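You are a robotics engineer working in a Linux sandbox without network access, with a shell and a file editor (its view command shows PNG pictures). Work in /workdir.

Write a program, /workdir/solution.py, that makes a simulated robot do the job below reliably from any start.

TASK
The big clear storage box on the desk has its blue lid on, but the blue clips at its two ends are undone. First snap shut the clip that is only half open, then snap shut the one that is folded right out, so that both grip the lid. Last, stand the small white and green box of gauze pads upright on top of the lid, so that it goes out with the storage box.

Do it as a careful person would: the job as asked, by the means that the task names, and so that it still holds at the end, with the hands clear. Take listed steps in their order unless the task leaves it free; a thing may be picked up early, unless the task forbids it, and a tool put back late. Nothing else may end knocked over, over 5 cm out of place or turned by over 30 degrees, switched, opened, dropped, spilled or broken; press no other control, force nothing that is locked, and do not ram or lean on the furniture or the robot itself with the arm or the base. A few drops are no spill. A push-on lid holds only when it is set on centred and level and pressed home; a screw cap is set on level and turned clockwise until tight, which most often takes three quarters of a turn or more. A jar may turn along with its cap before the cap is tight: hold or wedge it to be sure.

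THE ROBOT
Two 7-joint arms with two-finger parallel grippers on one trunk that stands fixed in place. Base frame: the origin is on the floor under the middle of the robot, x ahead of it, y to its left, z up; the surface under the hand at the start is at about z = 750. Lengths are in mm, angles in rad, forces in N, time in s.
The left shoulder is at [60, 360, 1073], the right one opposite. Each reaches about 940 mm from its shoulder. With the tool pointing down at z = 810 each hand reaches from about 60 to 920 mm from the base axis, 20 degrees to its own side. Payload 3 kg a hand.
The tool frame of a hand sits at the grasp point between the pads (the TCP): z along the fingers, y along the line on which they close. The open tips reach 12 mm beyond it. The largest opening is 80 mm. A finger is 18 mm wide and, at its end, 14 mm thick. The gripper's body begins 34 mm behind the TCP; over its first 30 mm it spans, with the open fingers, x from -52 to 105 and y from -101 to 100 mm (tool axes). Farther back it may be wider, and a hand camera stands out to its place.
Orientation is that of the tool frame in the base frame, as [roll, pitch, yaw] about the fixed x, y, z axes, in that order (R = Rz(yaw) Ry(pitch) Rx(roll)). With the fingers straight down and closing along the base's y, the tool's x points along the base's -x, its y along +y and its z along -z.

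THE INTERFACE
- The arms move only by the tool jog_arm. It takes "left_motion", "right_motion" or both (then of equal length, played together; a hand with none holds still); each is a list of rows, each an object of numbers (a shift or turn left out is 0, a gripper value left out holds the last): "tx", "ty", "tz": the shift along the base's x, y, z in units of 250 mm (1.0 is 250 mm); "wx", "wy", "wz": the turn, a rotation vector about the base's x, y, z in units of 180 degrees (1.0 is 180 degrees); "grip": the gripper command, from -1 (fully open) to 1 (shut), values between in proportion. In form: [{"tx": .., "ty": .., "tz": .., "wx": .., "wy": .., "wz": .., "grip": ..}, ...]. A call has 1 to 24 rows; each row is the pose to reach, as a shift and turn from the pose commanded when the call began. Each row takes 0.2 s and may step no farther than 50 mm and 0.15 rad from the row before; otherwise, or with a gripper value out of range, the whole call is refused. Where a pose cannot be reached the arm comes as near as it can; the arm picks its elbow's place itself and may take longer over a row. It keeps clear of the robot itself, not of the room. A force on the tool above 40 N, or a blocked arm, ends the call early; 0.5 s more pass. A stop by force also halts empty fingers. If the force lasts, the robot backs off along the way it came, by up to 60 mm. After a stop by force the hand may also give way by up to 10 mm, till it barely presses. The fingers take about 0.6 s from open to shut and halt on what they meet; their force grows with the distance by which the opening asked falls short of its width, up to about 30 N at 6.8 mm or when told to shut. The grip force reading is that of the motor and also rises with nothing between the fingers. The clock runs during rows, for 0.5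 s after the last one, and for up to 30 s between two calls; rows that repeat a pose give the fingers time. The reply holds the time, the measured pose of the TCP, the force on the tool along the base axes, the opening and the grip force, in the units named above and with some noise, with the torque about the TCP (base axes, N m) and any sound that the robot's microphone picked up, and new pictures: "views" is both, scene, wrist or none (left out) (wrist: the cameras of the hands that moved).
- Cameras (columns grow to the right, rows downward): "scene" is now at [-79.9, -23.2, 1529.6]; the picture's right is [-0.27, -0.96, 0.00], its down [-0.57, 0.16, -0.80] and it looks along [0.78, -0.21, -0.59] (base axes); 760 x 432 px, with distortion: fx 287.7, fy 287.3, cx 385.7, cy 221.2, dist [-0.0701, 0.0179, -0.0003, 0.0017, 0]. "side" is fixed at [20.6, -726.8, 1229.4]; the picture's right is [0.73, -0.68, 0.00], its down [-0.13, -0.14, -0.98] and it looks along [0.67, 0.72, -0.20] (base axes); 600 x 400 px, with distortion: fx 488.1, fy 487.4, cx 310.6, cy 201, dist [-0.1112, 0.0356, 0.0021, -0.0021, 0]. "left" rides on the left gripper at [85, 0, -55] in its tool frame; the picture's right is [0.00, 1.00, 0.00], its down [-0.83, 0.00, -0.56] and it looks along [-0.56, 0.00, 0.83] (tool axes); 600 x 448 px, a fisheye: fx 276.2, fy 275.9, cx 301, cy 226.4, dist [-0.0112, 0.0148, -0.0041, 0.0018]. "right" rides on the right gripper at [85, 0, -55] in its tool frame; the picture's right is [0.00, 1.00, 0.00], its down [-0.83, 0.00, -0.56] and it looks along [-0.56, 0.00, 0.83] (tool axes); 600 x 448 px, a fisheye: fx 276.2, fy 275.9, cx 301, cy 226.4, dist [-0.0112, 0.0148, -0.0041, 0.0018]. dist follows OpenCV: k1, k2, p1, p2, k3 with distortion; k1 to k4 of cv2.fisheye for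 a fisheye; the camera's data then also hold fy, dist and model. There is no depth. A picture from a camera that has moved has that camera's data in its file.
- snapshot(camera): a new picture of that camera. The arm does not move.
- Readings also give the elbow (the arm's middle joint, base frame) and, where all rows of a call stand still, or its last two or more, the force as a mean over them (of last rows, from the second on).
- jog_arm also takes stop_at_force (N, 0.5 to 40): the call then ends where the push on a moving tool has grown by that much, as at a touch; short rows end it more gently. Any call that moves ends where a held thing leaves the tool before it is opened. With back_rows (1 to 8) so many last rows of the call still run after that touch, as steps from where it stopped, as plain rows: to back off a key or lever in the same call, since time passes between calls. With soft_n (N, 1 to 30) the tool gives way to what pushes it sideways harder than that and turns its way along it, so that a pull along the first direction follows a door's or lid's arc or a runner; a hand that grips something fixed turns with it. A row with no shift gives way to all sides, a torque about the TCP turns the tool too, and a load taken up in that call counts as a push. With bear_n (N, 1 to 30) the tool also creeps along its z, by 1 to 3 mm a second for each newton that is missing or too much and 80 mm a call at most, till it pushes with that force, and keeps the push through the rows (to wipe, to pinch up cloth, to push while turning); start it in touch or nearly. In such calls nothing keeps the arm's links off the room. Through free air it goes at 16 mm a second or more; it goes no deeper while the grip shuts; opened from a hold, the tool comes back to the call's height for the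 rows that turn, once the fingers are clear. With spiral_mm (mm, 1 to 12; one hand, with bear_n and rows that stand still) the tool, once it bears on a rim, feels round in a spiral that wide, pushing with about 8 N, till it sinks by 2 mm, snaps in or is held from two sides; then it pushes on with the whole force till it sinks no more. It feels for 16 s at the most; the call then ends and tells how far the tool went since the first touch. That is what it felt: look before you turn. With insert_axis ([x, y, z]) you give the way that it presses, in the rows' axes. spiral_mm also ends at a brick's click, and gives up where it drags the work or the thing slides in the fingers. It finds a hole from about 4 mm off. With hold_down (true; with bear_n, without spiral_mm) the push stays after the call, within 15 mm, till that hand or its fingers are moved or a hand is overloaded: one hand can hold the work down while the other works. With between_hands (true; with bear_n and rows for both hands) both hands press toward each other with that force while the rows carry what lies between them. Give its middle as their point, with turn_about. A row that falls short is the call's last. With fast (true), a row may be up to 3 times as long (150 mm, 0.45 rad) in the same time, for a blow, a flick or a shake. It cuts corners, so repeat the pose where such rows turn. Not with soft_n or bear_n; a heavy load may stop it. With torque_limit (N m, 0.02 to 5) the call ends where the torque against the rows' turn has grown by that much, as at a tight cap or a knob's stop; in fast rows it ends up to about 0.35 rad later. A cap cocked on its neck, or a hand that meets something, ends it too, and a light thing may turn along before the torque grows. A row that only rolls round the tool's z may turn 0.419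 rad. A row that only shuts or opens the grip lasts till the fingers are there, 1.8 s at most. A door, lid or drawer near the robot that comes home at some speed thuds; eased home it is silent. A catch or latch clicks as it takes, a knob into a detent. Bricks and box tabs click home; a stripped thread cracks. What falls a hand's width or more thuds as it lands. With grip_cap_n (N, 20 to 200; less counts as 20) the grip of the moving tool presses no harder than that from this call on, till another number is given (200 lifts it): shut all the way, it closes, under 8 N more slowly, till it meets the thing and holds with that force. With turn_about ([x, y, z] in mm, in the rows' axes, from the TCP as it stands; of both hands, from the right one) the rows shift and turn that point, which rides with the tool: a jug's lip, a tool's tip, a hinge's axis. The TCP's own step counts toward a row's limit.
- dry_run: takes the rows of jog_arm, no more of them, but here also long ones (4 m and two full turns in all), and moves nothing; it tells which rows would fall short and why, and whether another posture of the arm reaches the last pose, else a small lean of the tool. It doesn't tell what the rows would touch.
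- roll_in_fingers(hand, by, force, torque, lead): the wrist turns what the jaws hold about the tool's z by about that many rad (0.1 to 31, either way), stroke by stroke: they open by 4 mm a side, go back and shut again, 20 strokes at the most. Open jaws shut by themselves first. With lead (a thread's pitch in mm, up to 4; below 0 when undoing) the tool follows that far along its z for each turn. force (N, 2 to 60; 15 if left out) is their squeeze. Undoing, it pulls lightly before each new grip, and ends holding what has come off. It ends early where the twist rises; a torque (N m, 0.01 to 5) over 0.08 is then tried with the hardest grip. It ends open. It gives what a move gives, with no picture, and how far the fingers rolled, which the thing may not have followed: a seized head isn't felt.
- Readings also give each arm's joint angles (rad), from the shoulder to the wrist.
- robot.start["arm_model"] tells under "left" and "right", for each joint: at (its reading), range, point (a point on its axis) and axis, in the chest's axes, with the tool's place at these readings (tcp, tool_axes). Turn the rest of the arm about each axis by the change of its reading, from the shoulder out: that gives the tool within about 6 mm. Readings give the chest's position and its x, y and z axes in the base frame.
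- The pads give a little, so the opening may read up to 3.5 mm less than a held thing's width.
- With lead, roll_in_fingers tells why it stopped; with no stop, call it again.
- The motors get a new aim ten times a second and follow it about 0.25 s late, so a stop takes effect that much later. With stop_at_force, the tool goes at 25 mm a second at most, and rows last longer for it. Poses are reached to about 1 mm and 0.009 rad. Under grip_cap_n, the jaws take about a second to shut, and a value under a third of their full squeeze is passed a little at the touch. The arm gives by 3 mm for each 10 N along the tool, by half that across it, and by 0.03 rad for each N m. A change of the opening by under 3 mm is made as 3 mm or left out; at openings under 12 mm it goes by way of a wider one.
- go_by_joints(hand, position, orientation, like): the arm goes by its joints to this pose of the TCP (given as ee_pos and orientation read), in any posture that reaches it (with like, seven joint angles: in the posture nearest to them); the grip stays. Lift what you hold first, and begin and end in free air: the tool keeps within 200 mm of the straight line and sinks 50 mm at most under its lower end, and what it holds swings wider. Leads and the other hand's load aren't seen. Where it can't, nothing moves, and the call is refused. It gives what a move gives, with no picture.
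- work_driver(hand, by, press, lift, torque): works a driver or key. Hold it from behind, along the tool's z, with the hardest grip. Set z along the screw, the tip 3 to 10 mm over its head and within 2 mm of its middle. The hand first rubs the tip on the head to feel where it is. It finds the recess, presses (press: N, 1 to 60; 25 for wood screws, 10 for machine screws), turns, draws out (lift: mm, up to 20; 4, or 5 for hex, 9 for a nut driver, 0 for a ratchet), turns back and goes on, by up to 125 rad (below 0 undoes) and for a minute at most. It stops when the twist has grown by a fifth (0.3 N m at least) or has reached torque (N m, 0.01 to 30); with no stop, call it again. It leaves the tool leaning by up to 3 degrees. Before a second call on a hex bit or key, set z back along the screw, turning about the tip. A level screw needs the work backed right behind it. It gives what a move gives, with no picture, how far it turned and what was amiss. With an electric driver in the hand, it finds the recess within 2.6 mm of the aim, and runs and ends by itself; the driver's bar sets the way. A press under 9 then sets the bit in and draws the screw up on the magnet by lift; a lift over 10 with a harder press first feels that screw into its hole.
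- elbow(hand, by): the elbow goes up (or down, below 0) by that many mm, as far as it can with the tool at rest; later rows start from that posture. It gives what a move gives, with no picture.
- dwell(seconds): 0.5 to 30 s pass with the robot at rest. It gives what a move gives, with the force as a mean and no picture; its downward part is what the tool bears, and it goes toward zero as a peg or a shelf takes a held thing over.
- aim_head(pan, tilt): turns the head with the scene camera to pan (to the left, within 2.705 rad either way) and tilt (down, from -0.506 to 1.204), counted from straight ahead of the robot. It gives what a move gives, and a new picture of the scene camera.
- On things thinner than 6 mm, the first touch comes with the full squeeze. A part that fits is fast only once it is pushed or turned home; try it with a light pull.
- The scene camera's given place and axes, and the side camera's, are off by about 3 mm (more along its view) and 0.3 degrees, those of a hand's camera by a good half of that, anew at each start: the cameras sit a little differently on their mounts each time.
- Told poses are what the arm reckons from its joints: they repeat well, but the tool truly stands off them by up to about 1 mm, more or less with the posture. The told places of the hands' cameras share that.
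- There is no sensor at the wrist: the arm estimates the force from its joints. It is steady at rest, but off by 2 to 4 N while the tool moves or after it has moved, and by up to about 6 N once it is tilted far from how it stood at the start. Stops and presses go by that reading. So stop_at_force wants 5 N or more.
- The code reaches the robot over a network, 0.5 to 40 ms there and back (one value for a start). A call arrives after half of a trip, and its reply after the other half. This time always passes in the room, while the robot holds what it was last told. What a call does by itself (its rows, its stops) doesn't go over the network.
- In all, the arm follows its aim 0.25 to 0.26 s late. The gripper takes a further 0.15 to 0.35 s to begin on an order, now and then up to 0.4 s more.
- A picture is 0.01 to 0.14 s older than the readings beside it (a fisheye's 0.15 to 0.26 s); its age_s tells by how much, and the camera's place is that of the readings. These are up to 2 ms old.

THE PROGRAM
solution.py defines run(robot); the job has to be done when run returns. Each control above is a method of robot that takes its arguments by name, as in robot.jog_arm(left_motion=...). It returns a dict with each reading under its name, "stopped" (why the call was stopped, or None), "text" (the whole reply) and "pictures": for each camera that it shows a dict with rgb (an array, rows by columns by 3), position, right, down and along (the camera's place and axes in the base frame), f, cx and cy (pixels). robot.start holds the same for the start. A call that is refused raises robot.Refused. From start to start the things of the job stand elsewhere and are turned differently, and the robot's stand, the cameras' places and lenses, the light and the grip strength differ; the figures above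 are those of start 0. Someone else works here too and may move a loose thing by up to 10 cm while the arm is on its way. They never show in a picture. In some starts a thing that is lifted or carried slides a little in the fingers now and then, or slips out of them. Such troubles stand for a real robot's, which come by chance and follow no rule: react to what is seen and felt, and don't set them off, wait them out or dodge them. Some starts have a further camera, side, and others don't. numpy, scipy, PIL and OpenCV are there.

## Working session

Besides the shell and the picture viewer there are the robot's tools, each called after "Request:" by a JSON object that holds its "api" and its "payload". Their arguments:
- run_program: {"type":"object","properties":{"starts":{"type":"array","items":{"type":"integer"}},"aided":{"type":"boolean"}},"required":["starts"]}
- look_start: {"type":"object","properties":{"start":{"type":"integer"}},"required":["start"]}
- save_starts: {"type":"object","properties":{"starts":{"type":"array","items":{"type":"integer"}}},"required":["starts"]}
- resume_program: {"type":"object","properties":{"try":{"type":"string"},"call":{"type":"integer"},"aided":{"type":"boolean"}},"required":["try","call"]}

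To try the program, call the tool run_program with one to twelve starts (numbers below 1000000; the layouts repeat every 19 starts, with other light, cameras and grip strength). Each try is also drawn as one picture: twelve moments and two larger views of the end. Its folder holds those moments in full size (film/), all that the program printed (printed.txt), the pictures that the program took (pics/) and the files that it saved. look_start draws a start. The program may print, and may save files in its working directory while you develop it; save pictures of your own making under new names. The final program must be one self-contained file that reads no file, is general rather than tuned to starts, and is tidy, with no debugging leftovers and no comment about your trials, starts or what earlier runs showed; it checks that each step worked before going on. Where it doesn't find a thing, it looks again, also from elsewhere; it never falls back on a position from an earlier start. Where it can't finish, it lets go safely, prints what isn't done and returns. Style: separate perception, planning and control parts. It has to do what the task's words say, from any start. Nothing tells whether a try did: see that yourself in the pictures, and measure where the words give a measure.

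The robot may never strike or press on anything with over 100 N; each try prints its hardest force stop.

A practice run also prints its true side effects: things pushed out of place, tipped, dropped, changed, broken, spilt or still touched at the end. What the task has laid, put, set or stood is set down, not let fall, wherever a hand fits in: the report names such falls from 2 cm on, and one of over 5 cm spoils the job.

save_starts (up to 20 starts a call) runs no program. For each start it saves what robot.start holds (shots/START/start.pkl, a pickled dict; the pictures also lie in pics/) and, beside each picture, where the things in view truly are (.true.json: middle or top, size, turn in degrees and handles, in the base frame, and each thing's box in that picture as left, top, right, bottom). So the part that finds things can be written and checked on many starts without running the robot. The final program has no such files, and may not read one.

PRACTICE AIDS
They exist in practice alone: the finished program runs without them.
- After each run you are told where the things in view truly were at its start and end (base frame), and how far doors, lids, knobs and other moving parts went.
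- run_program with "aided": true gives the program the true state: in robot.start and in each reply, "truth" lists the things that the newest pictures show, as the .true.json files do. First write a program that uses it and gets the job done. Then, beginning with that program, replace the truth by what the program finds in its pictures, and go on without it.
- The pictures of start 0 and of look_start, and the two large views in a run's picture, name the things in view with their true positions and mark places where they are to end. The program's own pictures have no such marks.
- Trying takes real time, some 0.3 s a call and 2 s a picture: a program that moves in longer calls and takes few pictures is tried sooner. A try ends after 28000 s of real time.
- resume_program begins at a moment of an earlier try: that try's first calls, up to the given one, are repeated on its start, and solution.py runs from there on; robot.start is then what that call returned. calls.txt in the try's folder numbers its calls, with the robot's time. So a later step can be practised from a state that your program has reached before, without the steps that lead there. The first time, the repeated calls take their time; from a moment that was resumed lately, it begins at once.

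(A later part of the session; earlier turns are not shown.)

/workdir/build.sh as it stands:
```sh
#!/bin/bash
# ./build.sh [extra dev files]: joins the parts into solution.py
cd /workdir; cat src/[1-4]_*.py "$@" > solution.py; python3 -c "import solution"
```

```bash
cd /workdir && ./build.sh && wc -l solution.py && python -c "import ast;ast.parse(open('solution.py').read())" && cat solution.py | sed -n 1,420p
```

```text
1305 solution.py
"""Snap shut the two clips of the storage box, then stand the gauze carton on its lid.

Lengths are in mm, angles in rad, forces in N, all in the robot's base frame unless noted.
The file has four parts: the shapes of the things, perception, planning and control.
"""
import itertools
from dataclasses import dataclass, replace
from functools import cached_property

import cv2
import numpy as np
from scipy.spatial.transform import Rotation

# ======================================================================================
# Shapes of the things
# ======================================================================================

UP = np.array([0.0, 0.0, 1.0])
DESK_Z = 750.0
# The corners of the part of the desk that the hands can work on.
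WORKSPACE = np.array([(250.0, -950.0), (860.0, 950.0)])
# The logs of red, green and blue of the desk's wood in white light, counted from green.
WOOD_COLOUR = np.array([0.15, 0.0, -0.32])

# The lid's frame has x across the lid and y along it, with the clips at +y and -y.
LID_TOP_Z = DESK_Z + 205.0
RIM_TOP_Z = DESK_Z + 182.0
RIM_FOOT_Z = DESK_Z + 163.0
LID_HALF = np.array([180.0, 283.0])
LID_CORNER_RADIUS = 70.0
LID_QUARTER_OUTLINE = np.array([
    (180.0, 0.0), (180.0, 200.0), (178.3, 218.0), (175.2, 230.0), (169.8, 241.0), (162.6, 250.2),
    (154.7, 258.2), (145.6, 264.7), (136.0, 270.0), (125.4, 273.3), (114.5, 275.7), (90.5, 278.3),
    (66.0, 280.4), (0.0, 282.5)])

# A clip is an L: a plate that rises from the hinge and a flap that comes to lie on the rim.
# Its points are given as (outward, upward) from the hinge when it is shut.
HINGE_REACH = 283.0
HINGE_Z = DESK_Z + 153.0
CLIP_HALF_WIDTH = 59.0
CLIP_PROFILE = np.array([(8.6, -4.0), (8.6, 38.0), (-41.0, 38.0)])
CLIP_FULLY_OPEN = np.radians(80)

# The carton's frame has x along its width, y through its thickness and z toward its top.
CARTON_HALF = np.array([36.0, 13.0, 52.5])
# Its print, as (half width, from z, to z, how green, how dark) on both big faces.
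CARTON_PRINT = ((36, 48.0, 53, 1.0, 0.8), (24, 34, 42, 0.0, 0.6), (8, 14, 24, 0.5, 0.35),
                (13, -11, 4, 0.5, 0.35), (36, -34, -30, 0.7, 0.4), (36, -53, -34, 0.4, 0.15))

# The hand in its tool frame.
FINGER_TIP = 12.0
FINGER_THICKNESS = 14.0
PALM = 34.0
HAND_CAMERA = np.array([85.0, 0.0, -55.0])
FULL_OPENING = 80.0


def turn_x(angle):
    return Rotation.from_rotvec([angle, 0.0, 0.0]).as_matrix()


def turn_y(angle):
    return Rotation.from_rotvec([0.0, angle, 0.0]).as_matrix()


def turn_z(angle):
    """Rotation about the vertical; an array of angles gives a stack of matrices."""
    return Rotation.from_rotvec(np.asarray(angle, float)[..., None] * UP).as_matrix()


def wrapped(angle, period=2 * np.pi):
    return (angle + period / 2) % period - period / 2


def unit(vectors):
    return vectors / np.maximum(np.linalg.norm(vectors, axis=-1, keepdims=True), 1e-9)


def lattice(*axes):
    """All combinations of the values given for each axis, one per row."""
    return np.stack(np.meshgrid(*axes, indexing="ij"), -1).reshape(-1, len(axes))


@dataclass(frozen=True)
class Lid:
    """Where the storage box stands. An end is +1 or -1, along the lid's y."""
    x: float
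    y: float
    yaw: float

    @property
    def centre(self):
        return np.array([self.x, self.y, 0.0])

    def to_base(self, points):
        return np.asarray(points, float) @ turn_z(self.yaw).T + self.centre

    def from_base(self, points):
        return (np.asarray(points, float) - self.centre) @ turn_z(self.yaw)

    def outward(self, end):
        return end * turn_z(self.yaw)[:, 1]

    def clip_point(self, end, angle, outward, upward, across=0.0):
        """Where a point of a clip is while the clip stands open by that angle."""
        reach = HINGE_REACH + outward * np.cos(angle) + upward * np.sin(angle)
        z = HINGE_Z - outward * np.sin(angle) + upward * np.cos(angle)
        return self.to_base(np.stack(np.broadcast_arrays(across, end * reach, z), -1))

    def gap_to(self, points):
        """Distance from the points to the storage box with its clips shut; below 0 inside."""
        local = self.from_base(points)

        def beside(half, radius):
            over = np.abs(local[..., :2]) - half + radius
            return np.linalg.norm(np.maximum(over, 0), axis=-1) + np.minimum(over.max(-1), 0) - radius

        clips = np.array([CLIP_HALF_WIDTH + 3, HINGE_REACH + 10])
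        side = np.minimum(beside(LID_HALF, LID_CORNER_RADIUS), beside(clips, 0.0))
        above = local[..., 2] - LID_TOP_Z
        return np.hypot(np.maximum(side, 0), np.maximum(above, 0)) + np.minimum(np.maximum(side, above), 0)


# The faces that the carton can rest on, each with the carton's axes at no yaw.
RESTS = {"foot": np.eye(3), "face": turn_x(np.pi / 2), "side": turn_y(np.pi / 2), "head": turn_x(np.pi)}


def carton_axes(rest, angles):
    """The carton's axes for each row of (tilt about x, tilt about y, yaw)."""
    return Rotation.from_rotvec(angles * [1, 1, 0]).as_matrix() @ turn_z(angles[..., 2]) @ RESTS[rest]


@dataclass(frozen=True)
class Carton:
    """How the carton of gauze pads rests on something at the height of support."""
    x: float
    y: float
    yaw: float
    rest: str
    support: float
    tilt_x: float = 0.0
    tilt_y: float = 0.0

    @property
    def angles(self):
        return np.array([self.tilt_x, self.tilt_y, self.yaw])

    @property
    def axes(self):
        return carton_axes(self.rest, self.angles)

    @property
    def centre(self):
        return np.array([self.x, self.y, self.support + np.abs(RESTS[self.rest][2]) @ CARTON_HALF])

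    @property
    def top(self):
        """The point of its surface straight above its centre."""
        return self.centre + UP / np.max(np.abs(self.axes[2]) / CARTON_HALF)

    @property
    def corners(self):
        return self.centre + (lattice([-1, 1], [-1, 1], [-1, 1]) * CARTON_HALF) @ self.axes.T

    @property
    def is_on_lid(self):
        return self.support > RIM_FOOT_Z

    @property
    def stands_on_lid(self):
        return abs(self.support - LID_TOP_Z) < 8 and self.axes[2, 2] > np.cos(0.15)

    def nudged(self, nudge):
        """The carton after a shift along x, y and z and a change of its three angles."""
        tilt_x, tilt_y, yaw = self.angles + nudge[3:]
        return Carton(self.x + nudge[0], self.y + nudge[1], yaw, self.rest, self.support + nudge[2], tilt_x, tilt_y)


# ======================================================================================
# Perception
# ======================================================================================

class View:
    """One picture with its lens model and the colour measures taken from it."""

    def __init__(self, picture, colour_cast=0.0):
        self.rgb = np.asarray(picture["rgb"], np.float32)
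        self.colour_cast = np.float32(colour_cast)
        self.position = np.asarray(picture["position"], float)
        self.axes = Rotation.from_matrix([picture["right"], picture["down"], picture["along"]]).as_matrix()
        self.focal = np.array([picture["f"], picture.get("fy", picture["f"])], float)
        self.middle = np.array([picture["cx"], picture["cy"]], float)
        self.dist = np.asarray(picture.get("dist", np.zeros(5)), float)
        self.on_hand = picture.get("model") == "fisheye"

    def project(self, points):
        """The pixels of the points, and whether each is in the picture and not behind the hand."""
        x, y, z = np.moveaxis(((points - self.position) @ self.axes.T).astype(np.float32), -1, 0)
        k = self.dist.astype(np.float32)
        if self.on_hand:
            radius = np.maximum(np.hypot(x, y), 1e-6)
            angle = np.arctan2(radius, z)
            square = angle * angle
            scale = angle * (1 + square * (k[0] + square * (k[1] + square * (k[2] + square * k[3])))) / radius
            u, v = x * scale, y * scale
            behind_hand = (y > 0.55 * z) | ((y > 0.22 * z) & (np.abs(x) < z))
            seen = (angle < 1.03) & ~behind_hand
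        else:
            ahead = np.maximum(z, 1.0)
            x, y = np.clip(x / ahead, -3, 3), np.clip(y / ahead, -3, 3)
            square = x * x + y * y
            scale = 1 + square * (k[0] + square * (k[1] + square * k[4]))
            u = x * scale + 2 * k[2] * x * y + k[3] * (square + 2 * x * x)
            v = y * scale + k[2] * (square + 2 * y * y) + 2 * k[3] * x * y
            seen = (z > 1.0) & (square < 4.0)
        pixels = (np.stack([u, v], -1) * self.focal + self.middle).astype(np.float32)
        last = np.array(self.rgb.shape[1::-1]) - 2
        return pixels, seen & np.all((pixels >= 1) & (pixels <= last), axis=-1)

    def sample(self, measure, points):
        """A measure's values where the points appear, and which of the points are seen."""
        pixels, seen = self.project(points)
        flat = pixels.reshape(-1, 2)
        rows = np.pad(flat, ((0, -len(flat) % 1024), (0, 0))).reshape(-1, 1024, 2)
        values = cv2.remap(measure, rows, None, cv2.INTER_LINEAR).reshape(-1, *measure.shape[2:])
        return values[:len(flat)].reshape(seen.shape + measure.shape[2:]), seen

    def pixel_size(self, points):
        return np.linalg.norm(points - self.position, axis=-1) / self.focal[0]

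    def smoothed_logs(self, blur):
        return np.log(cv2.GaussianBlur(self.rgb, (0, 0), blur) + 12.0) - self.colour_cast

    @cached_property
    def logs(self):
        return self.smoothed_logs(0.6)

    @cached_property
    def coolness(self):
        """Well over 0 on the lid, near 0 on white and grey, well below 0 on wood."""
        return self.logs[..., 2] - self.logs[..., 0]

    @cached_property
    def blueness(self):
        """1 on the lid's blue and 0 elsewhere."""
        greenish = self.logs[..., 1] - self.logs[..., 0]
        return np.clip((np.minimum(self.coolness, 2 * greenish) - 0.2) / 0.2, 0, 1)

    @cached_property
    def blue_excess(self):
        """Blue minus red: being linear, it changes fastest right on a blurred edge."""
        return self.rgb[..., 2] - self.rgb[..., 0]

    @cached_property
    def tint(self):
        """Low on the carton; high on the wood, the lid and whatever is dark."""
        light = cv2.GaussianBlur(self.rgb.max(axis=-1), (0, 0), 1.3)
        return np.abs(self.coolness) + np.clip((70 - light) / 80, 0, 1)

    @cached_property
    def ink(self):
        """How green and how dark each pixel is."""
        red, green, blue = np.moveaxis(self.smoothed_logs(1.3), -1, 0)
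        return np.dstack([np.minimum(green - red, green - blue + 0.05), -0.5 * green])


def level_grid(low, high, step, z):
    """A map's points at one height; the rows run along x and the columns along y."""
    xs, ys = np.arange(low[0], high[0], step), np.arange(low[1], high[1], step)
    return lattice(xs, ys, [z]).reshape(len(xs), len(ys), 3)


def cast_on_wood(view):
    """The colour cast, in logs of red, green and blue, as the desk's wood shows it. None without wood."""
    colours, seen = view.sample(np.log(view.rgb + 12.0), level_grid((380, -800), (820, 800), 12.0, DESK_Z))
    colours = colours[seen & (colours.max(axis=-1) > np.log(60))]
    colours = colours - colours[:, 1:2]
    coolness = colours[:, 2] - colours[:, 0]
    if np.sum(coolness < -0.1) < 60:
        return None
    warmer_part = coolness <= np.median(coolness[coolness < 0.35])
    return np.clip(np.median(colours[warmer_part], axis=0) - WOOD_COLOUR, -0.25, 0.25)


class Camera:
    """Makes views of one camera's pictures, freed of the cast that most of them have shown."""

    def __init__(self):
        self.casts = []

    def view(self, picture):
        cast = cast_on_wood(View(picture))
        if cast is not None:
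            self.casts.append(cast)
        return View(picture, np.median(self.casts or [0.0], axis=0))


# ---------------------------------------------------------------------------- the lid

def lid_outline(spacing=6.0):
    """Points all round the lid's rim, with their outward normals, in the lid's frame."""
    quarter = LID_QUARTER_OUTLINE
    half = np.vstack([quarter, quarter[-2:0:-1] * [-1, 1]])
    loop = np.vstack([half, -half, half[:1]])
    run = np.concatenate([[0], np.cumsum(np.linalg.norm(np.diff(loop, axis=0), axis=1))])
    at = np.arange(0, run[-1], spacing)
    points = np.stack([np.interp(at, run, loop[:, 0]), np.interp(at, run, loop[:, 1]), 0 * at], -1)
    return points, np.cross(unit(np.roll(points, -1, 0) - np.roll(points, 1, 0)), UP)


def search_lid(views):
    """The place and turn at which the lid's shape best covers the blue in the views."""
    step = 6.0
    grid = level_grid((100, -1100), (1300, 1100), step, RIM_TOP_Z)
    votes = np.zeros(grid.shape[:2], np.float32)
    for view in views:
        blue, seen = view.sample(view.blueness, grid)
        votes += np.where(seen, blue - 0.4, 0)
    outline = lid_outline()[0]
    size = int(np.linalg.norm(LID_HALF) / step)
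    best, lid = -np.inf, None
    for yaw in np.radians(np.arange(-90, 90, 2.0)):
        shape = np.zeros((2 * size + 1, 2 * size + 1), np.float32)
        cv2.fillPoly(shape, [np.int32(((outline @ turn_z(yaw).T)[:, 1::-1] / step + size) * 16)], 1.0, shift=4)
        _, score, _, (column, row) = cv2.minMaxLoc(cv2.filter2D(votes, -1, shape, borderType=cv2.BORDER_CONSTANT))
        if score > best:
            best, lid = score, Lid(*grid[row, column, :2], yaw)
    return lid


def rim_offsets(view, lid, reach):
    """How far outside the model's rim the blue ends, at the rim points that the view shows.

    Gives the points and normals in the base frame, the offsets, and which showed an edge.
    """
    points, normals = lid_outline()
    beside_clip = (np.abs(points[:, 0]) > CLIP_HALF_WIDTH + 16)
    points, normals = lid.to_base(points[beside_clip]), normals[beside_clip] @ turn_z(lid.yaw).T
    faces_camera = np.sum((view.position - points) * normals, axis=1) > 0
    points[:, 2] = np.where(faces_camera, RIM_FOOT_Z, RIM_TOP_Z)
    steps = np.linspace(-1, 1, 41) * (reach + 3 * view.pixel_size(points))[:, None]
    across = points[:, None] + steps[..., None] * normals[:, None]
    excess, seen = view.sample(view.blue_excess, across)
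    blue, _ = view.sample(view.blueness, across)
    fall = -np.gradient(cv2.GaussianBlur(excess, (7, 1), 0), axis=1)
    fall = np.maximum(fall - 0.6 * fall.max(axis=1, keepdims=True), 0) + 1e-9
    offsets = np.sum(fall * steps, axis=1) / fall.sum(axis=1)
    edge = (blue[:, :4].mean(axis=1) > 0.5) & (blue[:, -4:].mean(axis=1) < 0.5)
    seen = seen.all(axis=1)
    return points[seen], normals[seen], offsets[seen], edge[seen]


def fit_lid(views, lid):
    """Lays the rim onto the edges of the blue. Gives None if too little of it agrees."""
    for reach in (20, 12, 7, 4, 4):
        slopes, offsets, weights, shown = [], [], [], 0
        for view in views:
            points, normals, offset, edge = rim_offsets(view, lid, reach)
            shown += len(edge)
            points, normals = points[edge], normals[edge]
            slopes.append(np.column_stack([normals[:, :2], np.cross(points - lid.centre, normals)[:, 2] / 250]))
            offsets.append(offset[edge])
            weights.append(1 / (0.8 + view.pixel_size(points)))
        slopes, offsets, weights = np.vstack(slopes), np.concatenate(offsets), np.concatenate(weights)
        shift = np.zeros(3)
        for _ in range(6):
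            misses = (offsets - slopes @ shift) * weights
            trust = weights ** 2 / (1 + (4 * misses / reach) ** 2)
            shift = np.linalg.solve((slopes.T * trust) @ slopes + 0.05 * np.eye(3), (slopes.T * trust) @ offsets)
        lid = Lid(lid.x + shift[0], lid.y + shift[1], lid.yaw + shift[2] / 250)
    agreeing = slopes[np.abs(misses) < 2.0]
    pinned = np.linalg.eigvalsh(agreeing.T @ agreeing)[0] > 0.8
    return lid if pinned and len(agreeing) > 0.45 * shown else None


def find_lid(views, expected=None):
    """The lid near where it is expected or, failing that, anywhere. None if it is not seen."""
    lid = fit_lid(views, expected) if expected else None
    if lid is None:
        found = search_lid(views)
        if expected:
            found = replace(found, yaw=expected.yaw + wrapped(found.yaw - expected.yaw, np.pi))
        lid = fit_lid(views, found)
    return lid


def clip_angle(view, lid, end):
    """How far a clip stands open, from the blue that juts out beyond the rim."""
    step = 0.5
    grid = level_grid((-110, HINGE_REACH - 20), (110, HINGE_REACH + 110), step, RIM_TOP_Z)
    blue, seen = view.sample(view.blueness, lid.to_base(grid * [1, end, 1]))
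    camera = lid.from_base(view.position) * [1, end, 1]

    def covered(*polygons):
        mask = np.zeros(blue.shape, np.uint8)
        for polygon in polygons:
            rays = lid.from_base(polygon) * [1, end, 1] - camera
            cast = camera + rays * (RIM_TOP_Z - camera[2]) / rays[:, 2:]
            cv2.fillPoly(mask, [np.int32((cast - grid[0, 0])[:, 1::-1] / step * 16)], 1, shift=4)
        return mask > 0

    rim = lid.to_base(lid_outline()[0])
    votes = np.where(seen & ~covered(rim + UP * RIM_TOP_Z, rim + UP * RIM_FOOT_Z), blue - 0.5, 0)
    across = CLIP_HALF_WIDTH * np.array([-1, -1, 1, 1])
    plates = [CLIP_PROFILE[[i, i + 1, i + 1, i]].T for i in (0, 1)]
    angles = np.radians(np.arange(-6.0, 90.0, 1.0))
    scores = [votes[covered(*(lid.clip_point(end, angle, *plate, across) for plate in plates))].sum()
              for angle in angles]
    return angles[np.argmax(scores)]


# ---------------------------------------------------------------------------- the carton

def carton_edges():
    """Points on the carton's edges: place, direction, length stood for, and both faces' normals."""
    visible_half = CARTON_HALF - 0.8
    rows = []
    for along, first, second in ((0, 1, 2), (1, 0, 2), (2, 0, 1)):
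        count = int(CARTON_HALF[along] / 7) + 1
        for sign_1, sign_2, part in lattice([-1, 1], [-1, 1], np.linspace(-0.8, 0.8, count)):
```

Request:
{"api": "run_program", "payload": {"starts": [100,101,102,103,104,105,106,107,108,109,110,111], "aided": false}}

```text
start 100: the program ran to its end; ended at 146 s after 93 calls; force stops 1, the hardest at 40 N; side effects: none; picture: runs/025_start100/film.png
truly, at the start (base frame, mm): rear box clip middle [680.0, 247.0, 927.0], turned to 42.0 degrees (shut 0.0, open 80.0); front box clip middle [680.0, -358.0, 913.0], turned to 80.0 degrees (shut 0.0, open 80.0); box of gauze pads middle [603.0, 505.0, 802.0], turned 3.0 degrees; storage box lid middle [680.0, -50.0, 940.0], turned -180.0 degrees
truly, at the end (base frame, mm): rear box clip middle [680.0, 228.0, 930.0], turned to -0.0 degrees (shut 0.0, open 80.0); front box clip middle [680.0, -327.0, 930.0], turned to -0.0 degrees (shut 0.0, open 80.0); box of gauze pads middle [678.0, -49.0, 1008.0], turned 4.0 degrees; storage box lid middle [680.0, -50.0, 940.0], turned -180.0 degrees
truly, parts that move: rear box clip turns from 0 (shut) to 80 (open) degrees: 42 at the start, -0 to 42 on the way, -0 at the end; front box clip turns from 0 (shut) to 80 (open) degrees: 80 at the start, -0 to 80 on the way, -0 at the end; sharps bin flap turns from 0 (shut) to 150 (open) degrees: 150 at the start, 150 to 150 on the way, 150 at the end; kitchen scale tare button slides from 0 (shut) to 2 (open) mm: -0 at the start, -0 to -0 on the way, -0 at the end
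Done: both clips are shut and the gauze box stands on the lid.

start 101: the program ran to its end; ended at 113 s after 77 calls; force stops 0; side effects: none; picture: runs/025_start101/film.png
truly, at the start (base frame, mm): rear box clip middle [637.0, 335.0, 927.0], turned to 42.0 degrees (shut 0.0, open 80.0); front box clip middle [602.0, -269.0, 913.0], turned to 80.0 degrees (shut 0.0, open 80.0); box of gauze pads middle [568.0, 455.0, 802.0], turned -20.0 degrees; storage box lid middle [620.0, 39.0, 940.0], turned 177.0 degrees; folded hand towel middle [614.0, -61.0, 782.0], turned 177.0 degrees; storage box middle [620.0, 39.0, 837.0], turned 177.0 degrees
truly, at the end (base frame, mm): rear box clip middle [636.0, 316.0, 930.0], turned to -0.0 degrees (shut 0.0, open 80.0); front box clip middle [604.0, -238.0, 930.0], turned to -0.0 degrees (shut 0.0, open 80.0); box of gauze pads middle [618.0, 38.0, 1008.0], turned -20.0 degrees; storage box lid middle [620.0, 39.0, 940.0], turned 177.0 degrees; sharps bin flap middle [872.0, -464.0, 898.0], turned to 150.0 degrees (shut 0.0, open 150.0)
truly, parts that move: rear box clip turns from 0 (shut) to 80 (open) degrees: 42 at the start, -0 to 42 on the way, -0 at the end; front box clip turns from 0 (shut) to 80 (open) degrees: 80 at the start, -0 to 80 on the way, -0 at the end; sharps bin flap turns from 0 (shut) to 150 (open) degrees: 150 at the start, 150 to 150 on the way, 150 at the end
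Done: both clips are shut and the gauze box stands on the lid.

start 102: the program ran to its end; ended at 111 s after 70 calls; force stops 0; side effects: none; picture: runs/025_start102/film.png
truly, at the start (base frame, mm): rear box clip middle [502.0, 359.0, 927.0], turned to 42.0 degrees (shut 0.0, open 80.0); front box clip middle [696.0, -214.0, 913.0], turned to 80.0 degrees (shut 0.0, open 80.0); box of gauze pads middle [529.0, 615.0, 802.0], turned 21.0 degrees; storage box lid middle [597.0, 78.0, 940.0], turned -161.0 degrees
truly, at the end (base frame, mm): rear box clip middle [508.0, 341.0, 930.0], turned to -0.0 degrees (shut 0.0, open 80.0); front box clip middle [686.0, -185.0, 930.0], turned to -0.0 degrees (shut 0.0, open 80.0); box of gauze pads middle [595.0, 78.0, 1008.0], turned 21.0 degrees; storage box lid middle [597.0, 78.0, 940.0], turned -161.0 degrees; sharps bin flap middle [872.0, -514.0, 898.0], turned to 150.0 degrees (shut 0.0, open 150.0)
truly, parts that move: rear box clip turns from 0 (shut) to 80 (open) degrees: 42 at the start, -0 to 42 on the way, -0 at the end; front box clip turns from 0 (shut) to 80 (open) degrees: 80 at the start, -0 to 80 on the way, -0 at the end; sharps bin flap turns from 0 (shut) to 150 (open) degrees: 150 at the start, 150 to 150 on the way, 150 at the end; sticky roll turns from 0 (shut) to 360 (open) degrees: -0 at the start, -0 to -0 on the way, -0 at the end
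Done: both clips are shut and the gauze box stands on the lid.

start 103: the program ran to its end; ended at 119 s after 74 calls; force stops 1, the hardest at 40 N; side effects: none; picture: runs/025_start103/film.png
truly, at the start (base frame, mm): rear box clip middle [630.0, 197.0, 927.0], turned to 42.0 degrees (shut 0.0, open 80.0); front box clip middle [630.0, -408.0, 913.0], turned to 80.0 degrees (shut 0.0, open 80.0); box of gauze pads middle [611.0, 427.0, 802.0], turned 44.0 degrees; storage box lid middle [630.0, -100.0, 940.0], turned -180.0 degrees; storage box middle [630.0, -100.0, 837.0], turned -180.0 degrees; folded hand towel middle [630.0, -200.0, 782.0], turned 180.0 degrees
truly, at the end (base frame, mm): rear box clip middle [630.0, 177.0, 930.0], turned to -0.0 degrees (shut 0.0, open 80.0); front box clip middle [630.0, -378.0, 930.0], turned to -0.0 degrees (shut 0.0, open 80.0); box of gauze pads middle [630.0, -101.0, 1008.0], turned 44.0 degrees; storage box lid middle [630.0, -101.0, 940.0], turned 180.0 degrees; sharps bin flap middle [872.0, -564.0, 898.0], turned to 150.0 degrees (shut 0.0, open 150.0)
truly, parts that move: rear box clip turns from 0 (shut) to 80 (open) degrees: 42 at the start, 0 to 42 on the way, -0 at the end; front box clip turns from 0 (shut) to 80 (open) degrees: 80 at the start, -0 to 80 on the way, -0 at the end; sharps bin flap turns from 0 (shut) to 150 (open) degrees: 150 at the start, 150 to 150 on the way, 150 at the end; kitchen scale tare button slides from 0 (shut) to 2 (open) mm: -0 at the start, -0 to -0 on the way, -0 at the end; sticky roll turns from 0 (shut) to 360 (open) degrees: -0 at the start, -0 to -0 on the way, -0 at the end
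Done: both clips are shut and the gauze box stands on the lid.

start 104: the program ran to its end; ended at 184 s after 110 calls; force stops 1, the hardest at 40 N; side effects: none; picture: runs/025_start104/film.png
truly, at the start (base frame, mm): rear box clip middle [539.0, 334.0, 927.0], turned to 42.0 degrees (shut 0.0, open 80.0); front box clip middle [676.0, -255.0, 913.0], turned to 80.0 degrees (shut 0.0, open 80.0); box of gauze pads middle [612.0, 624.0, 802.0], turned -30.0 degrees; storage box lid middle [606.0, 45.0, 940.0], turned -167.0 degrees; storage box middle [606.0, 45.0, 837.0], turned -167.0 degrees; folded hand towel middle [583.0, 142.0, 782.0], turned -167.0 degrees; folded hand towel middle [629.0, -52.0, 782.0], turned -167.0 degrees
truly, at the end (base frame, mm): rear box clip middle [543.0, 315.0, 930.0], turned to -0.0 degrees (shut 0.0, open 80.0); front box clip middle [669.0, -225.0, 930.0], turned to -0.0 degrees (shut 0.0, open 80.0); box of gauze pads middle [603.0, 47.0, 1008.0], turned -34.0 degrees; storage box lid middle [606.0, 45.0, 940.0], turned -167.0 degrees; sharps bin flap middle [872.0, -464.0, 898.0], turned to 150.0 degrees (shut 0.0, open 150.0)
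truly, parts that move: rear box clip turns from 0 (shut) to 80 (open) degrees: 42 at the start, 0 to 42 on the way, -0 at the end; front box clip turns from 0 (shut) to 80 (open) degrees: 80 at the start, -0 to 80 on the way, -0 at the end; sharps bin flap turns from 0 (shut) to 150 (open) degrees: 150 at the start, 150 to 150 on the way, 150 at the end; sticky roll turns from 0 (shut) to 360 (open) degrees: -0 at the start, -0 to -0 on the way, -0 at the end
Done: both clips are shut and the gauze box stands on the lid.

start 105: the program ran to its end; ended at 124 s after 72 calls; force stops 1, the hardest at 40 N; side effects: none; picture: runs/025_start105/film.png
truly, at the start (base frame, mm): rear box clip middle [555.0, 217.0, 927.0], turned to 42.0 degrees (shut 0.0, open 80.0); front box clip middle [547.0, -388.0, 913.0], turned to 80.0 degrees (shut 0.0, open 80.0); box of gauze pads middle [425.0, 438.0, 802.0], turned 63.0 degrees; storage box lid middle [551.0, -80.0, 940.0], turned 179.0 degrees
truly, at the end (base frame, mm): rear box clip middle [555.0, 197.0, 930.0], turned to -0.0 degrees (shut 0.0, open 80.0); front box clip middle [547.0, -357.0, 930.0], turned to -0.0 degrees (shut 0.0, open 80.0); box of gauze pads middle [549.0, -82.0, 1008.0], turned 62.0 degrees; storage box lid middle [551.0, -80.0, 940.0], turned 179.0 degrees; sharps bin flap middle [822.0, -564.0, 898.0], turned to 150.0 degrees (shut 0.0, open 150.0)
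truly, parts that move: rear box clip turns from 0 (shut) to 80 (open) degrees: 42 at the start, 0 to 42 on the way, -0 at the end; front box clip turns from 0 (shut) to 80 (open) degrees: 80 at the start, -0 to 80 on the way, -0 at the end; sharps bin flap turns from 0 (shut) to 150 (open) degrees: 150 at the start, 150 to 150 on the way, 150 at the end
Done: both clips are shut and the gauze box stands on the lid.

start 106: the program ran to its end; ended at 191 s after 113 calls; force stops 0; side effects: none; picture: runs/025_start106/film.png
truly, at the start (base frame, mm): rear box clip middle [530.0, 224.0, 927.0], turned to 42.0 degrees (shut 0.0, open 80.0); front box clip middle [616.0, -375.0, 913.0], turned to 80.0 degrees (shut 0.0, open 80.0); box of gauze pads middle [605.0, 301.0, 802.0], turned 85.0 degrees; storage box lid middle [572.0, -70.0, 940.0], turned -172.0 degrees; folded hand towel middle [558.0, 29.0, 782.0], turned -172.0 degrees; storage box middle [572.0, -70.0, 837.0], turned -172.0 degrees
truly, at the end (base frame, mm): rear box clip middle [532.0, 204.0, 930.0], turned to -0.0 degrees (shut 0.0, open 80.0); front box clip middle [612.0, -345.0, 930.0], turned to -0.0 degrees (shut 0.0, open 80.0); box of gauze pads middle [570.0, -71.0, 1008.0], turned 84.0 degrees; storage box lid middle [572.0, -70.0, 940.0], turned -172.0 degrees; sharps bin flap middle [822.0, -564.0, 898.0], turned to 150.0 degrees (shut 0.0, open 150.0)
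truly, parts that move: rear box clip turns from 0 (shut) to 80 (open) degrees: 42 at the start, -0 to 42 on the way, -0 at the end; front box clip turns from 0 (shut) to 80 (open) degrees: 80 at the start, -0 to 80 on the way, -0 at the end; sharps bin flap turns from 0 (shut) to 150 (open) degrees: 150 at the start, 150 to 150 on the way, 150 at the end
Done: both clips are shut and the gauze box stands on the lid.

start 107: the program ran to its end; ended at 116 s after 71 calls; force stops 0; side effects: none; picture: runs/025_start107/film.png
truly, at the start (base frame, mm): rear box clip middle [630.0, 197.0, 927.0], turned to 42.0 degrees (shut 0.0, open 80.0); front box clip middle [630.0, -408.0, 913.0], turned to 80.0 degrees (shut 0.0, open 80.0); box of gauze pads middle [586.0, 492.0, 802.0], turned 71.0 degrees; storage box lid middle [630.0, -100.0, 940.0], turned -180.0 degrees; storage box middle [630.0, -100.0, 837.0], turned -180.0 degrees; folded hand towel middle [630.0, -200.0, 782.0], turned 180.0 degrees
truly, at the end (base frame, mm): rear box clip middle [630.0, 177.0, 930.0], turned to -0.0 degrees (shut 0.0, open 80.0); front box clip middle [630.0, -377.0, 930.0], turned to -0.0 degrees (shut 0.0, open 80.0); box of gauze pads middle [627.0, -101.0, 1008.0], turned 70.0 degrees; storage box lid middle [630.0, -100.0, 940.0], turned 180.0 degrees; sharps bin flap middle [872.0, -564.0, 898.0], turned to 150.0 degrees (shut 0.0, open 150.0)
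truly, parts that move: rear box clip turns from 0 (shut) to 80 (open) degrees: 42 at the start, -0 to 42 on the way, -0 at the end; front box clip turns from 0 (shut) to 80 (open) degrees: 80 at the start, -0 to 80 on the way, -0 at the end; sharps bin flap turns from 0 (shut) to 150 (open) degrees: 150 at the start, 150 to 150 on the way, 150 at the end; kitchen scale tare button slides from 0 (shut) to 2 (open) mm: -0 at the start, -0 to -0 on the way, -0 at the end; sticky roll turns from 0 (shut) to 360 (open) degrees: -0 at the start, -0 to -0 on the way, -0 at the end
Done: both clips are shut and the gauze box stands on the lid.

start 108: the program ran to its end; ended at 115 s after 76 calls; force stops 0; side effects: none; picture: runs/025_start108/film.png
truly, at the start (base frame, mm): rear box clip middle [630.0, 197.0, 927.0], turned to 42.0 degrees (shut 0.0, open 80.0); front box clip middle [630.0, -408.0, 913.0], turned to 80.0 degrees (shut 0.0, open 80.0); box of gauze pads middle [460.0, 228.0, 802.0], turned -50.0 degrees; storage box lid middle [630.0, -100.0, 940.0], turned -180.0 degrees
truly, at the end (base frame, mm): rear box clip middle [630.0, 177.0, 930.0], turned to -0.0 degrees (shut 0.0, open 80.0); front box clip middle [630.0, -377.0, 930.0], turned to -0.0 degrees (shut 0.0, open 80.0); box of gauze pads middle [630.0, -102.0, 1008.0], turned -50.0 degrees; storage box lid middle [630.0, -100.0, 940.0], turned -180.0 degrees; sharps bin flap middle [872.0, -564.0, 898.0], turned to 150.0 degrees (shut 0.0, open 150.0)
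truly, parts that move: rear box clip turns from 0 (shut) to 80 (open) degrees: 42 at the start, -0 to 42 on the way, -0 at the end; front box clip turns from 0 (shut) to 80 (open) degrees: 80 at the start, -0 to 80 on the way, -0 at the end; sharps bin flap turns from 0 (shut) to 150 (open) degrees: 150 at the start, 150 to 150 on the way, 150 at the end; kitchen scale tare button slides from 0 (shut) to 2 (open) mm: -0 at the start, -0 to -0 on the way, -0 at the end
Done: both clips are shut and the gauze box stands on the lid.

start 109: the program ran to its end; ended at 146 s after 86 calls; force stops 0; side effects: none; picture: runs/025_start109/film.png
truly, at the start (base frame, mm): rear box clip middle [523.0, 293.0, 927.0], turned to 42.0 degrees (shut 0.0, open 80.0); front box clip middle [592.0, -308.0, 913.0], turned to 80.0 degrees (shut 0.0, open 80.0); box of gauze pads middle [577.0, 450.0, 802.0], turned -95.0 degrees; storage box lid middle [557.0, -2.0, 940.0], turned -173.0 degrees; jar lid middle [874.0, -103.0, 871.0], turned 90.0 degrees; folded hand towel middle [568.0, -101.0, 782.0], turned -173.0 degrees; storage box middle [557.0, -2.0, 837.0], turned -173.0 degrees
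truly, at the end (base frame, mm): rear box clip middle [525.0, 273.0, 930.0], turned to -0.0 degrees (shut 0.0, open 80.0); front box clip middle [589.0, -278.0, 930.0], turned to -0.0 degrees (shut 0.0, open 80.0); box of gauze pads middle [555.0, -3.0, 1008.0], turned -95.0 degrees; storage box lid middle [557.0, -2.0, 940.0], turned -173.0 degrees; sharps bin flap middle [822.0, -514.0, 898.0], turned to 150.0 degrees (shut 0.0, open 150.0)
truly, parts that move: rear box clip turns from 0 (shut) to 80 (open) degrees: 42 at the start, -0 to 42 on the way, -0 at the end; front box clip turns from 0 (shut) to 80 (open) degrees: 80 at the start, -0 to 80 on the way, -0 at the end; sharps bin flap turns from 0 (shut) to 150 (open) degrees: 150 at the start, 150 to 150 on the way, 150 at the end; kitchen scale tare button slides from 0 (shut) to 2 (open) mm: -0 at the start, -0 to -0 on the way, -0 at the end; sticky roll turns from 0 (shut) to 360 (open) degrees: -0 at the start, -0 to -0 on the way, -0 at the end
Done: both clips are shut and the gauze box stands on the lid.

start 110: the program ran to its end; ended at 124 s after 74 calls; force stops 0; side effects: none; picture: runs/025_start110/film.png
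truly, at the start (base frame, mm): rear box clip middle [672.0, 281.0, 927.0], turned to 42.0 degrees (shut 0.0, open 80.0); front box clip middle [630.0, -322.0, 913.0], turned to 80.0 degrees (shut 0.0, open 80.0); box of gauze pads middle [513.0, 319.0, 802.0], turned 165.0 degrees; storage box lid middle [651.0, -15.0, 940.0], turned 176.0 degrees; folded hand towel middle [644.0, -115.0, 782.0], turned 176.0 degrees; storage box middle [651.0, -15.0, 837.0], turned 176.0 degrees; jar lid middle [924.0, -103.0, 871.0], turned 90.0 degrees
truly, at the end (base frame, mm): rear box clip middle [670.0, 262.0, 930.0], turned to -0.0 degrees (shut 0.0, open 80.0); front box clip middle [632.0, -291.0, 930.0], turned to -0.0 degrees (shut 0.0, open 80.0); box of gauze pads middle [651.0, -18.0, 1008.0], turned 128.0 degrees; storage box lid middle [651.0, -15.0, 940.0], turned 176.0 degrees; sharps bin flap middle [872.0, -514.0, 898.0], turned to 150.0 degrees (shut 0.0, open 150.0)
truly, parts that move: rear box clip turns from 0 (shut) to 80 (open) degrees: 42 at the start, -0 to 42 on the way, -0 at the end; front box clip turns from 0 (shut) to 80 (open) degrees: 80 at the start, -0 to 80 on the way, -0 at the end; sharps bin flap turns from 0 (shut) to 150 (open) degrees: 150 at the start, 150 to 150 on the way, 150 at the end
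Done: both clips are shut and the gauze box stands on the lid.

start 111: the program ran to its end; ended at 108 s after 70 calls; force stops 0; side effects: none; picture: runs/025_start111/film.png
truly, at the start (base frame, mm): rear box clip middle [621.0, 267.0, 927.0], turned to 42.0 degrees (shut 0.0, open 80.0); front box clip middle [643.0, -337.0, 913.0], turned to 80.0 degrees (shut 0.0, open 80.0); box of gauze pads middle [699.0, 527.0, 802.0], turned -166.0 degrees; storage box lid middle [632.0, -29.0, 940.0], turned -178.0 degrees; folded hand towel middle [636.0, -129.0, 782.0], turned -178.0 degrees; storage box middle [632.0, -29.0, 837.0], turned -178.0 degrees
truly, at the end (base frame, mm): rear box clip middle [622.0, 248.0, 930.0], turned to -0.0 degrees (shut 0.0, open 80.0); front box clip middle [642.0, -306.0, 930.0], turned to -0.0 degrees (shut 0.0, open 80.0); box of gauze pads middle [630.0, -33.0, 1008.0], turned -166.0 degrees; storage box lid middle [632.0, -29.0, 940.0], turned -178.0 degrees
truly, parts that move: rear box clip turns from 0 (shut) to 80 (open) degrees: 42 at the start, -0 to 42 on the way, -0 at the end; front box clip turns from 0 (shut) to 80 (open) degrees: 80 at the start, -0 to 80 on the way, -0 at the end; sharps bin flap turns from 0 (shut) to 150 (open) degrees: 150 at the start, 150 to 150 on the way, 150 at the end; sticky roll turns from 0 (shut) to 360 (open) degrees: -0 at the start, -0 to -0 on the way, -0 at the end
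Done: both clips are shut and the gauze box stands on the lid.
```

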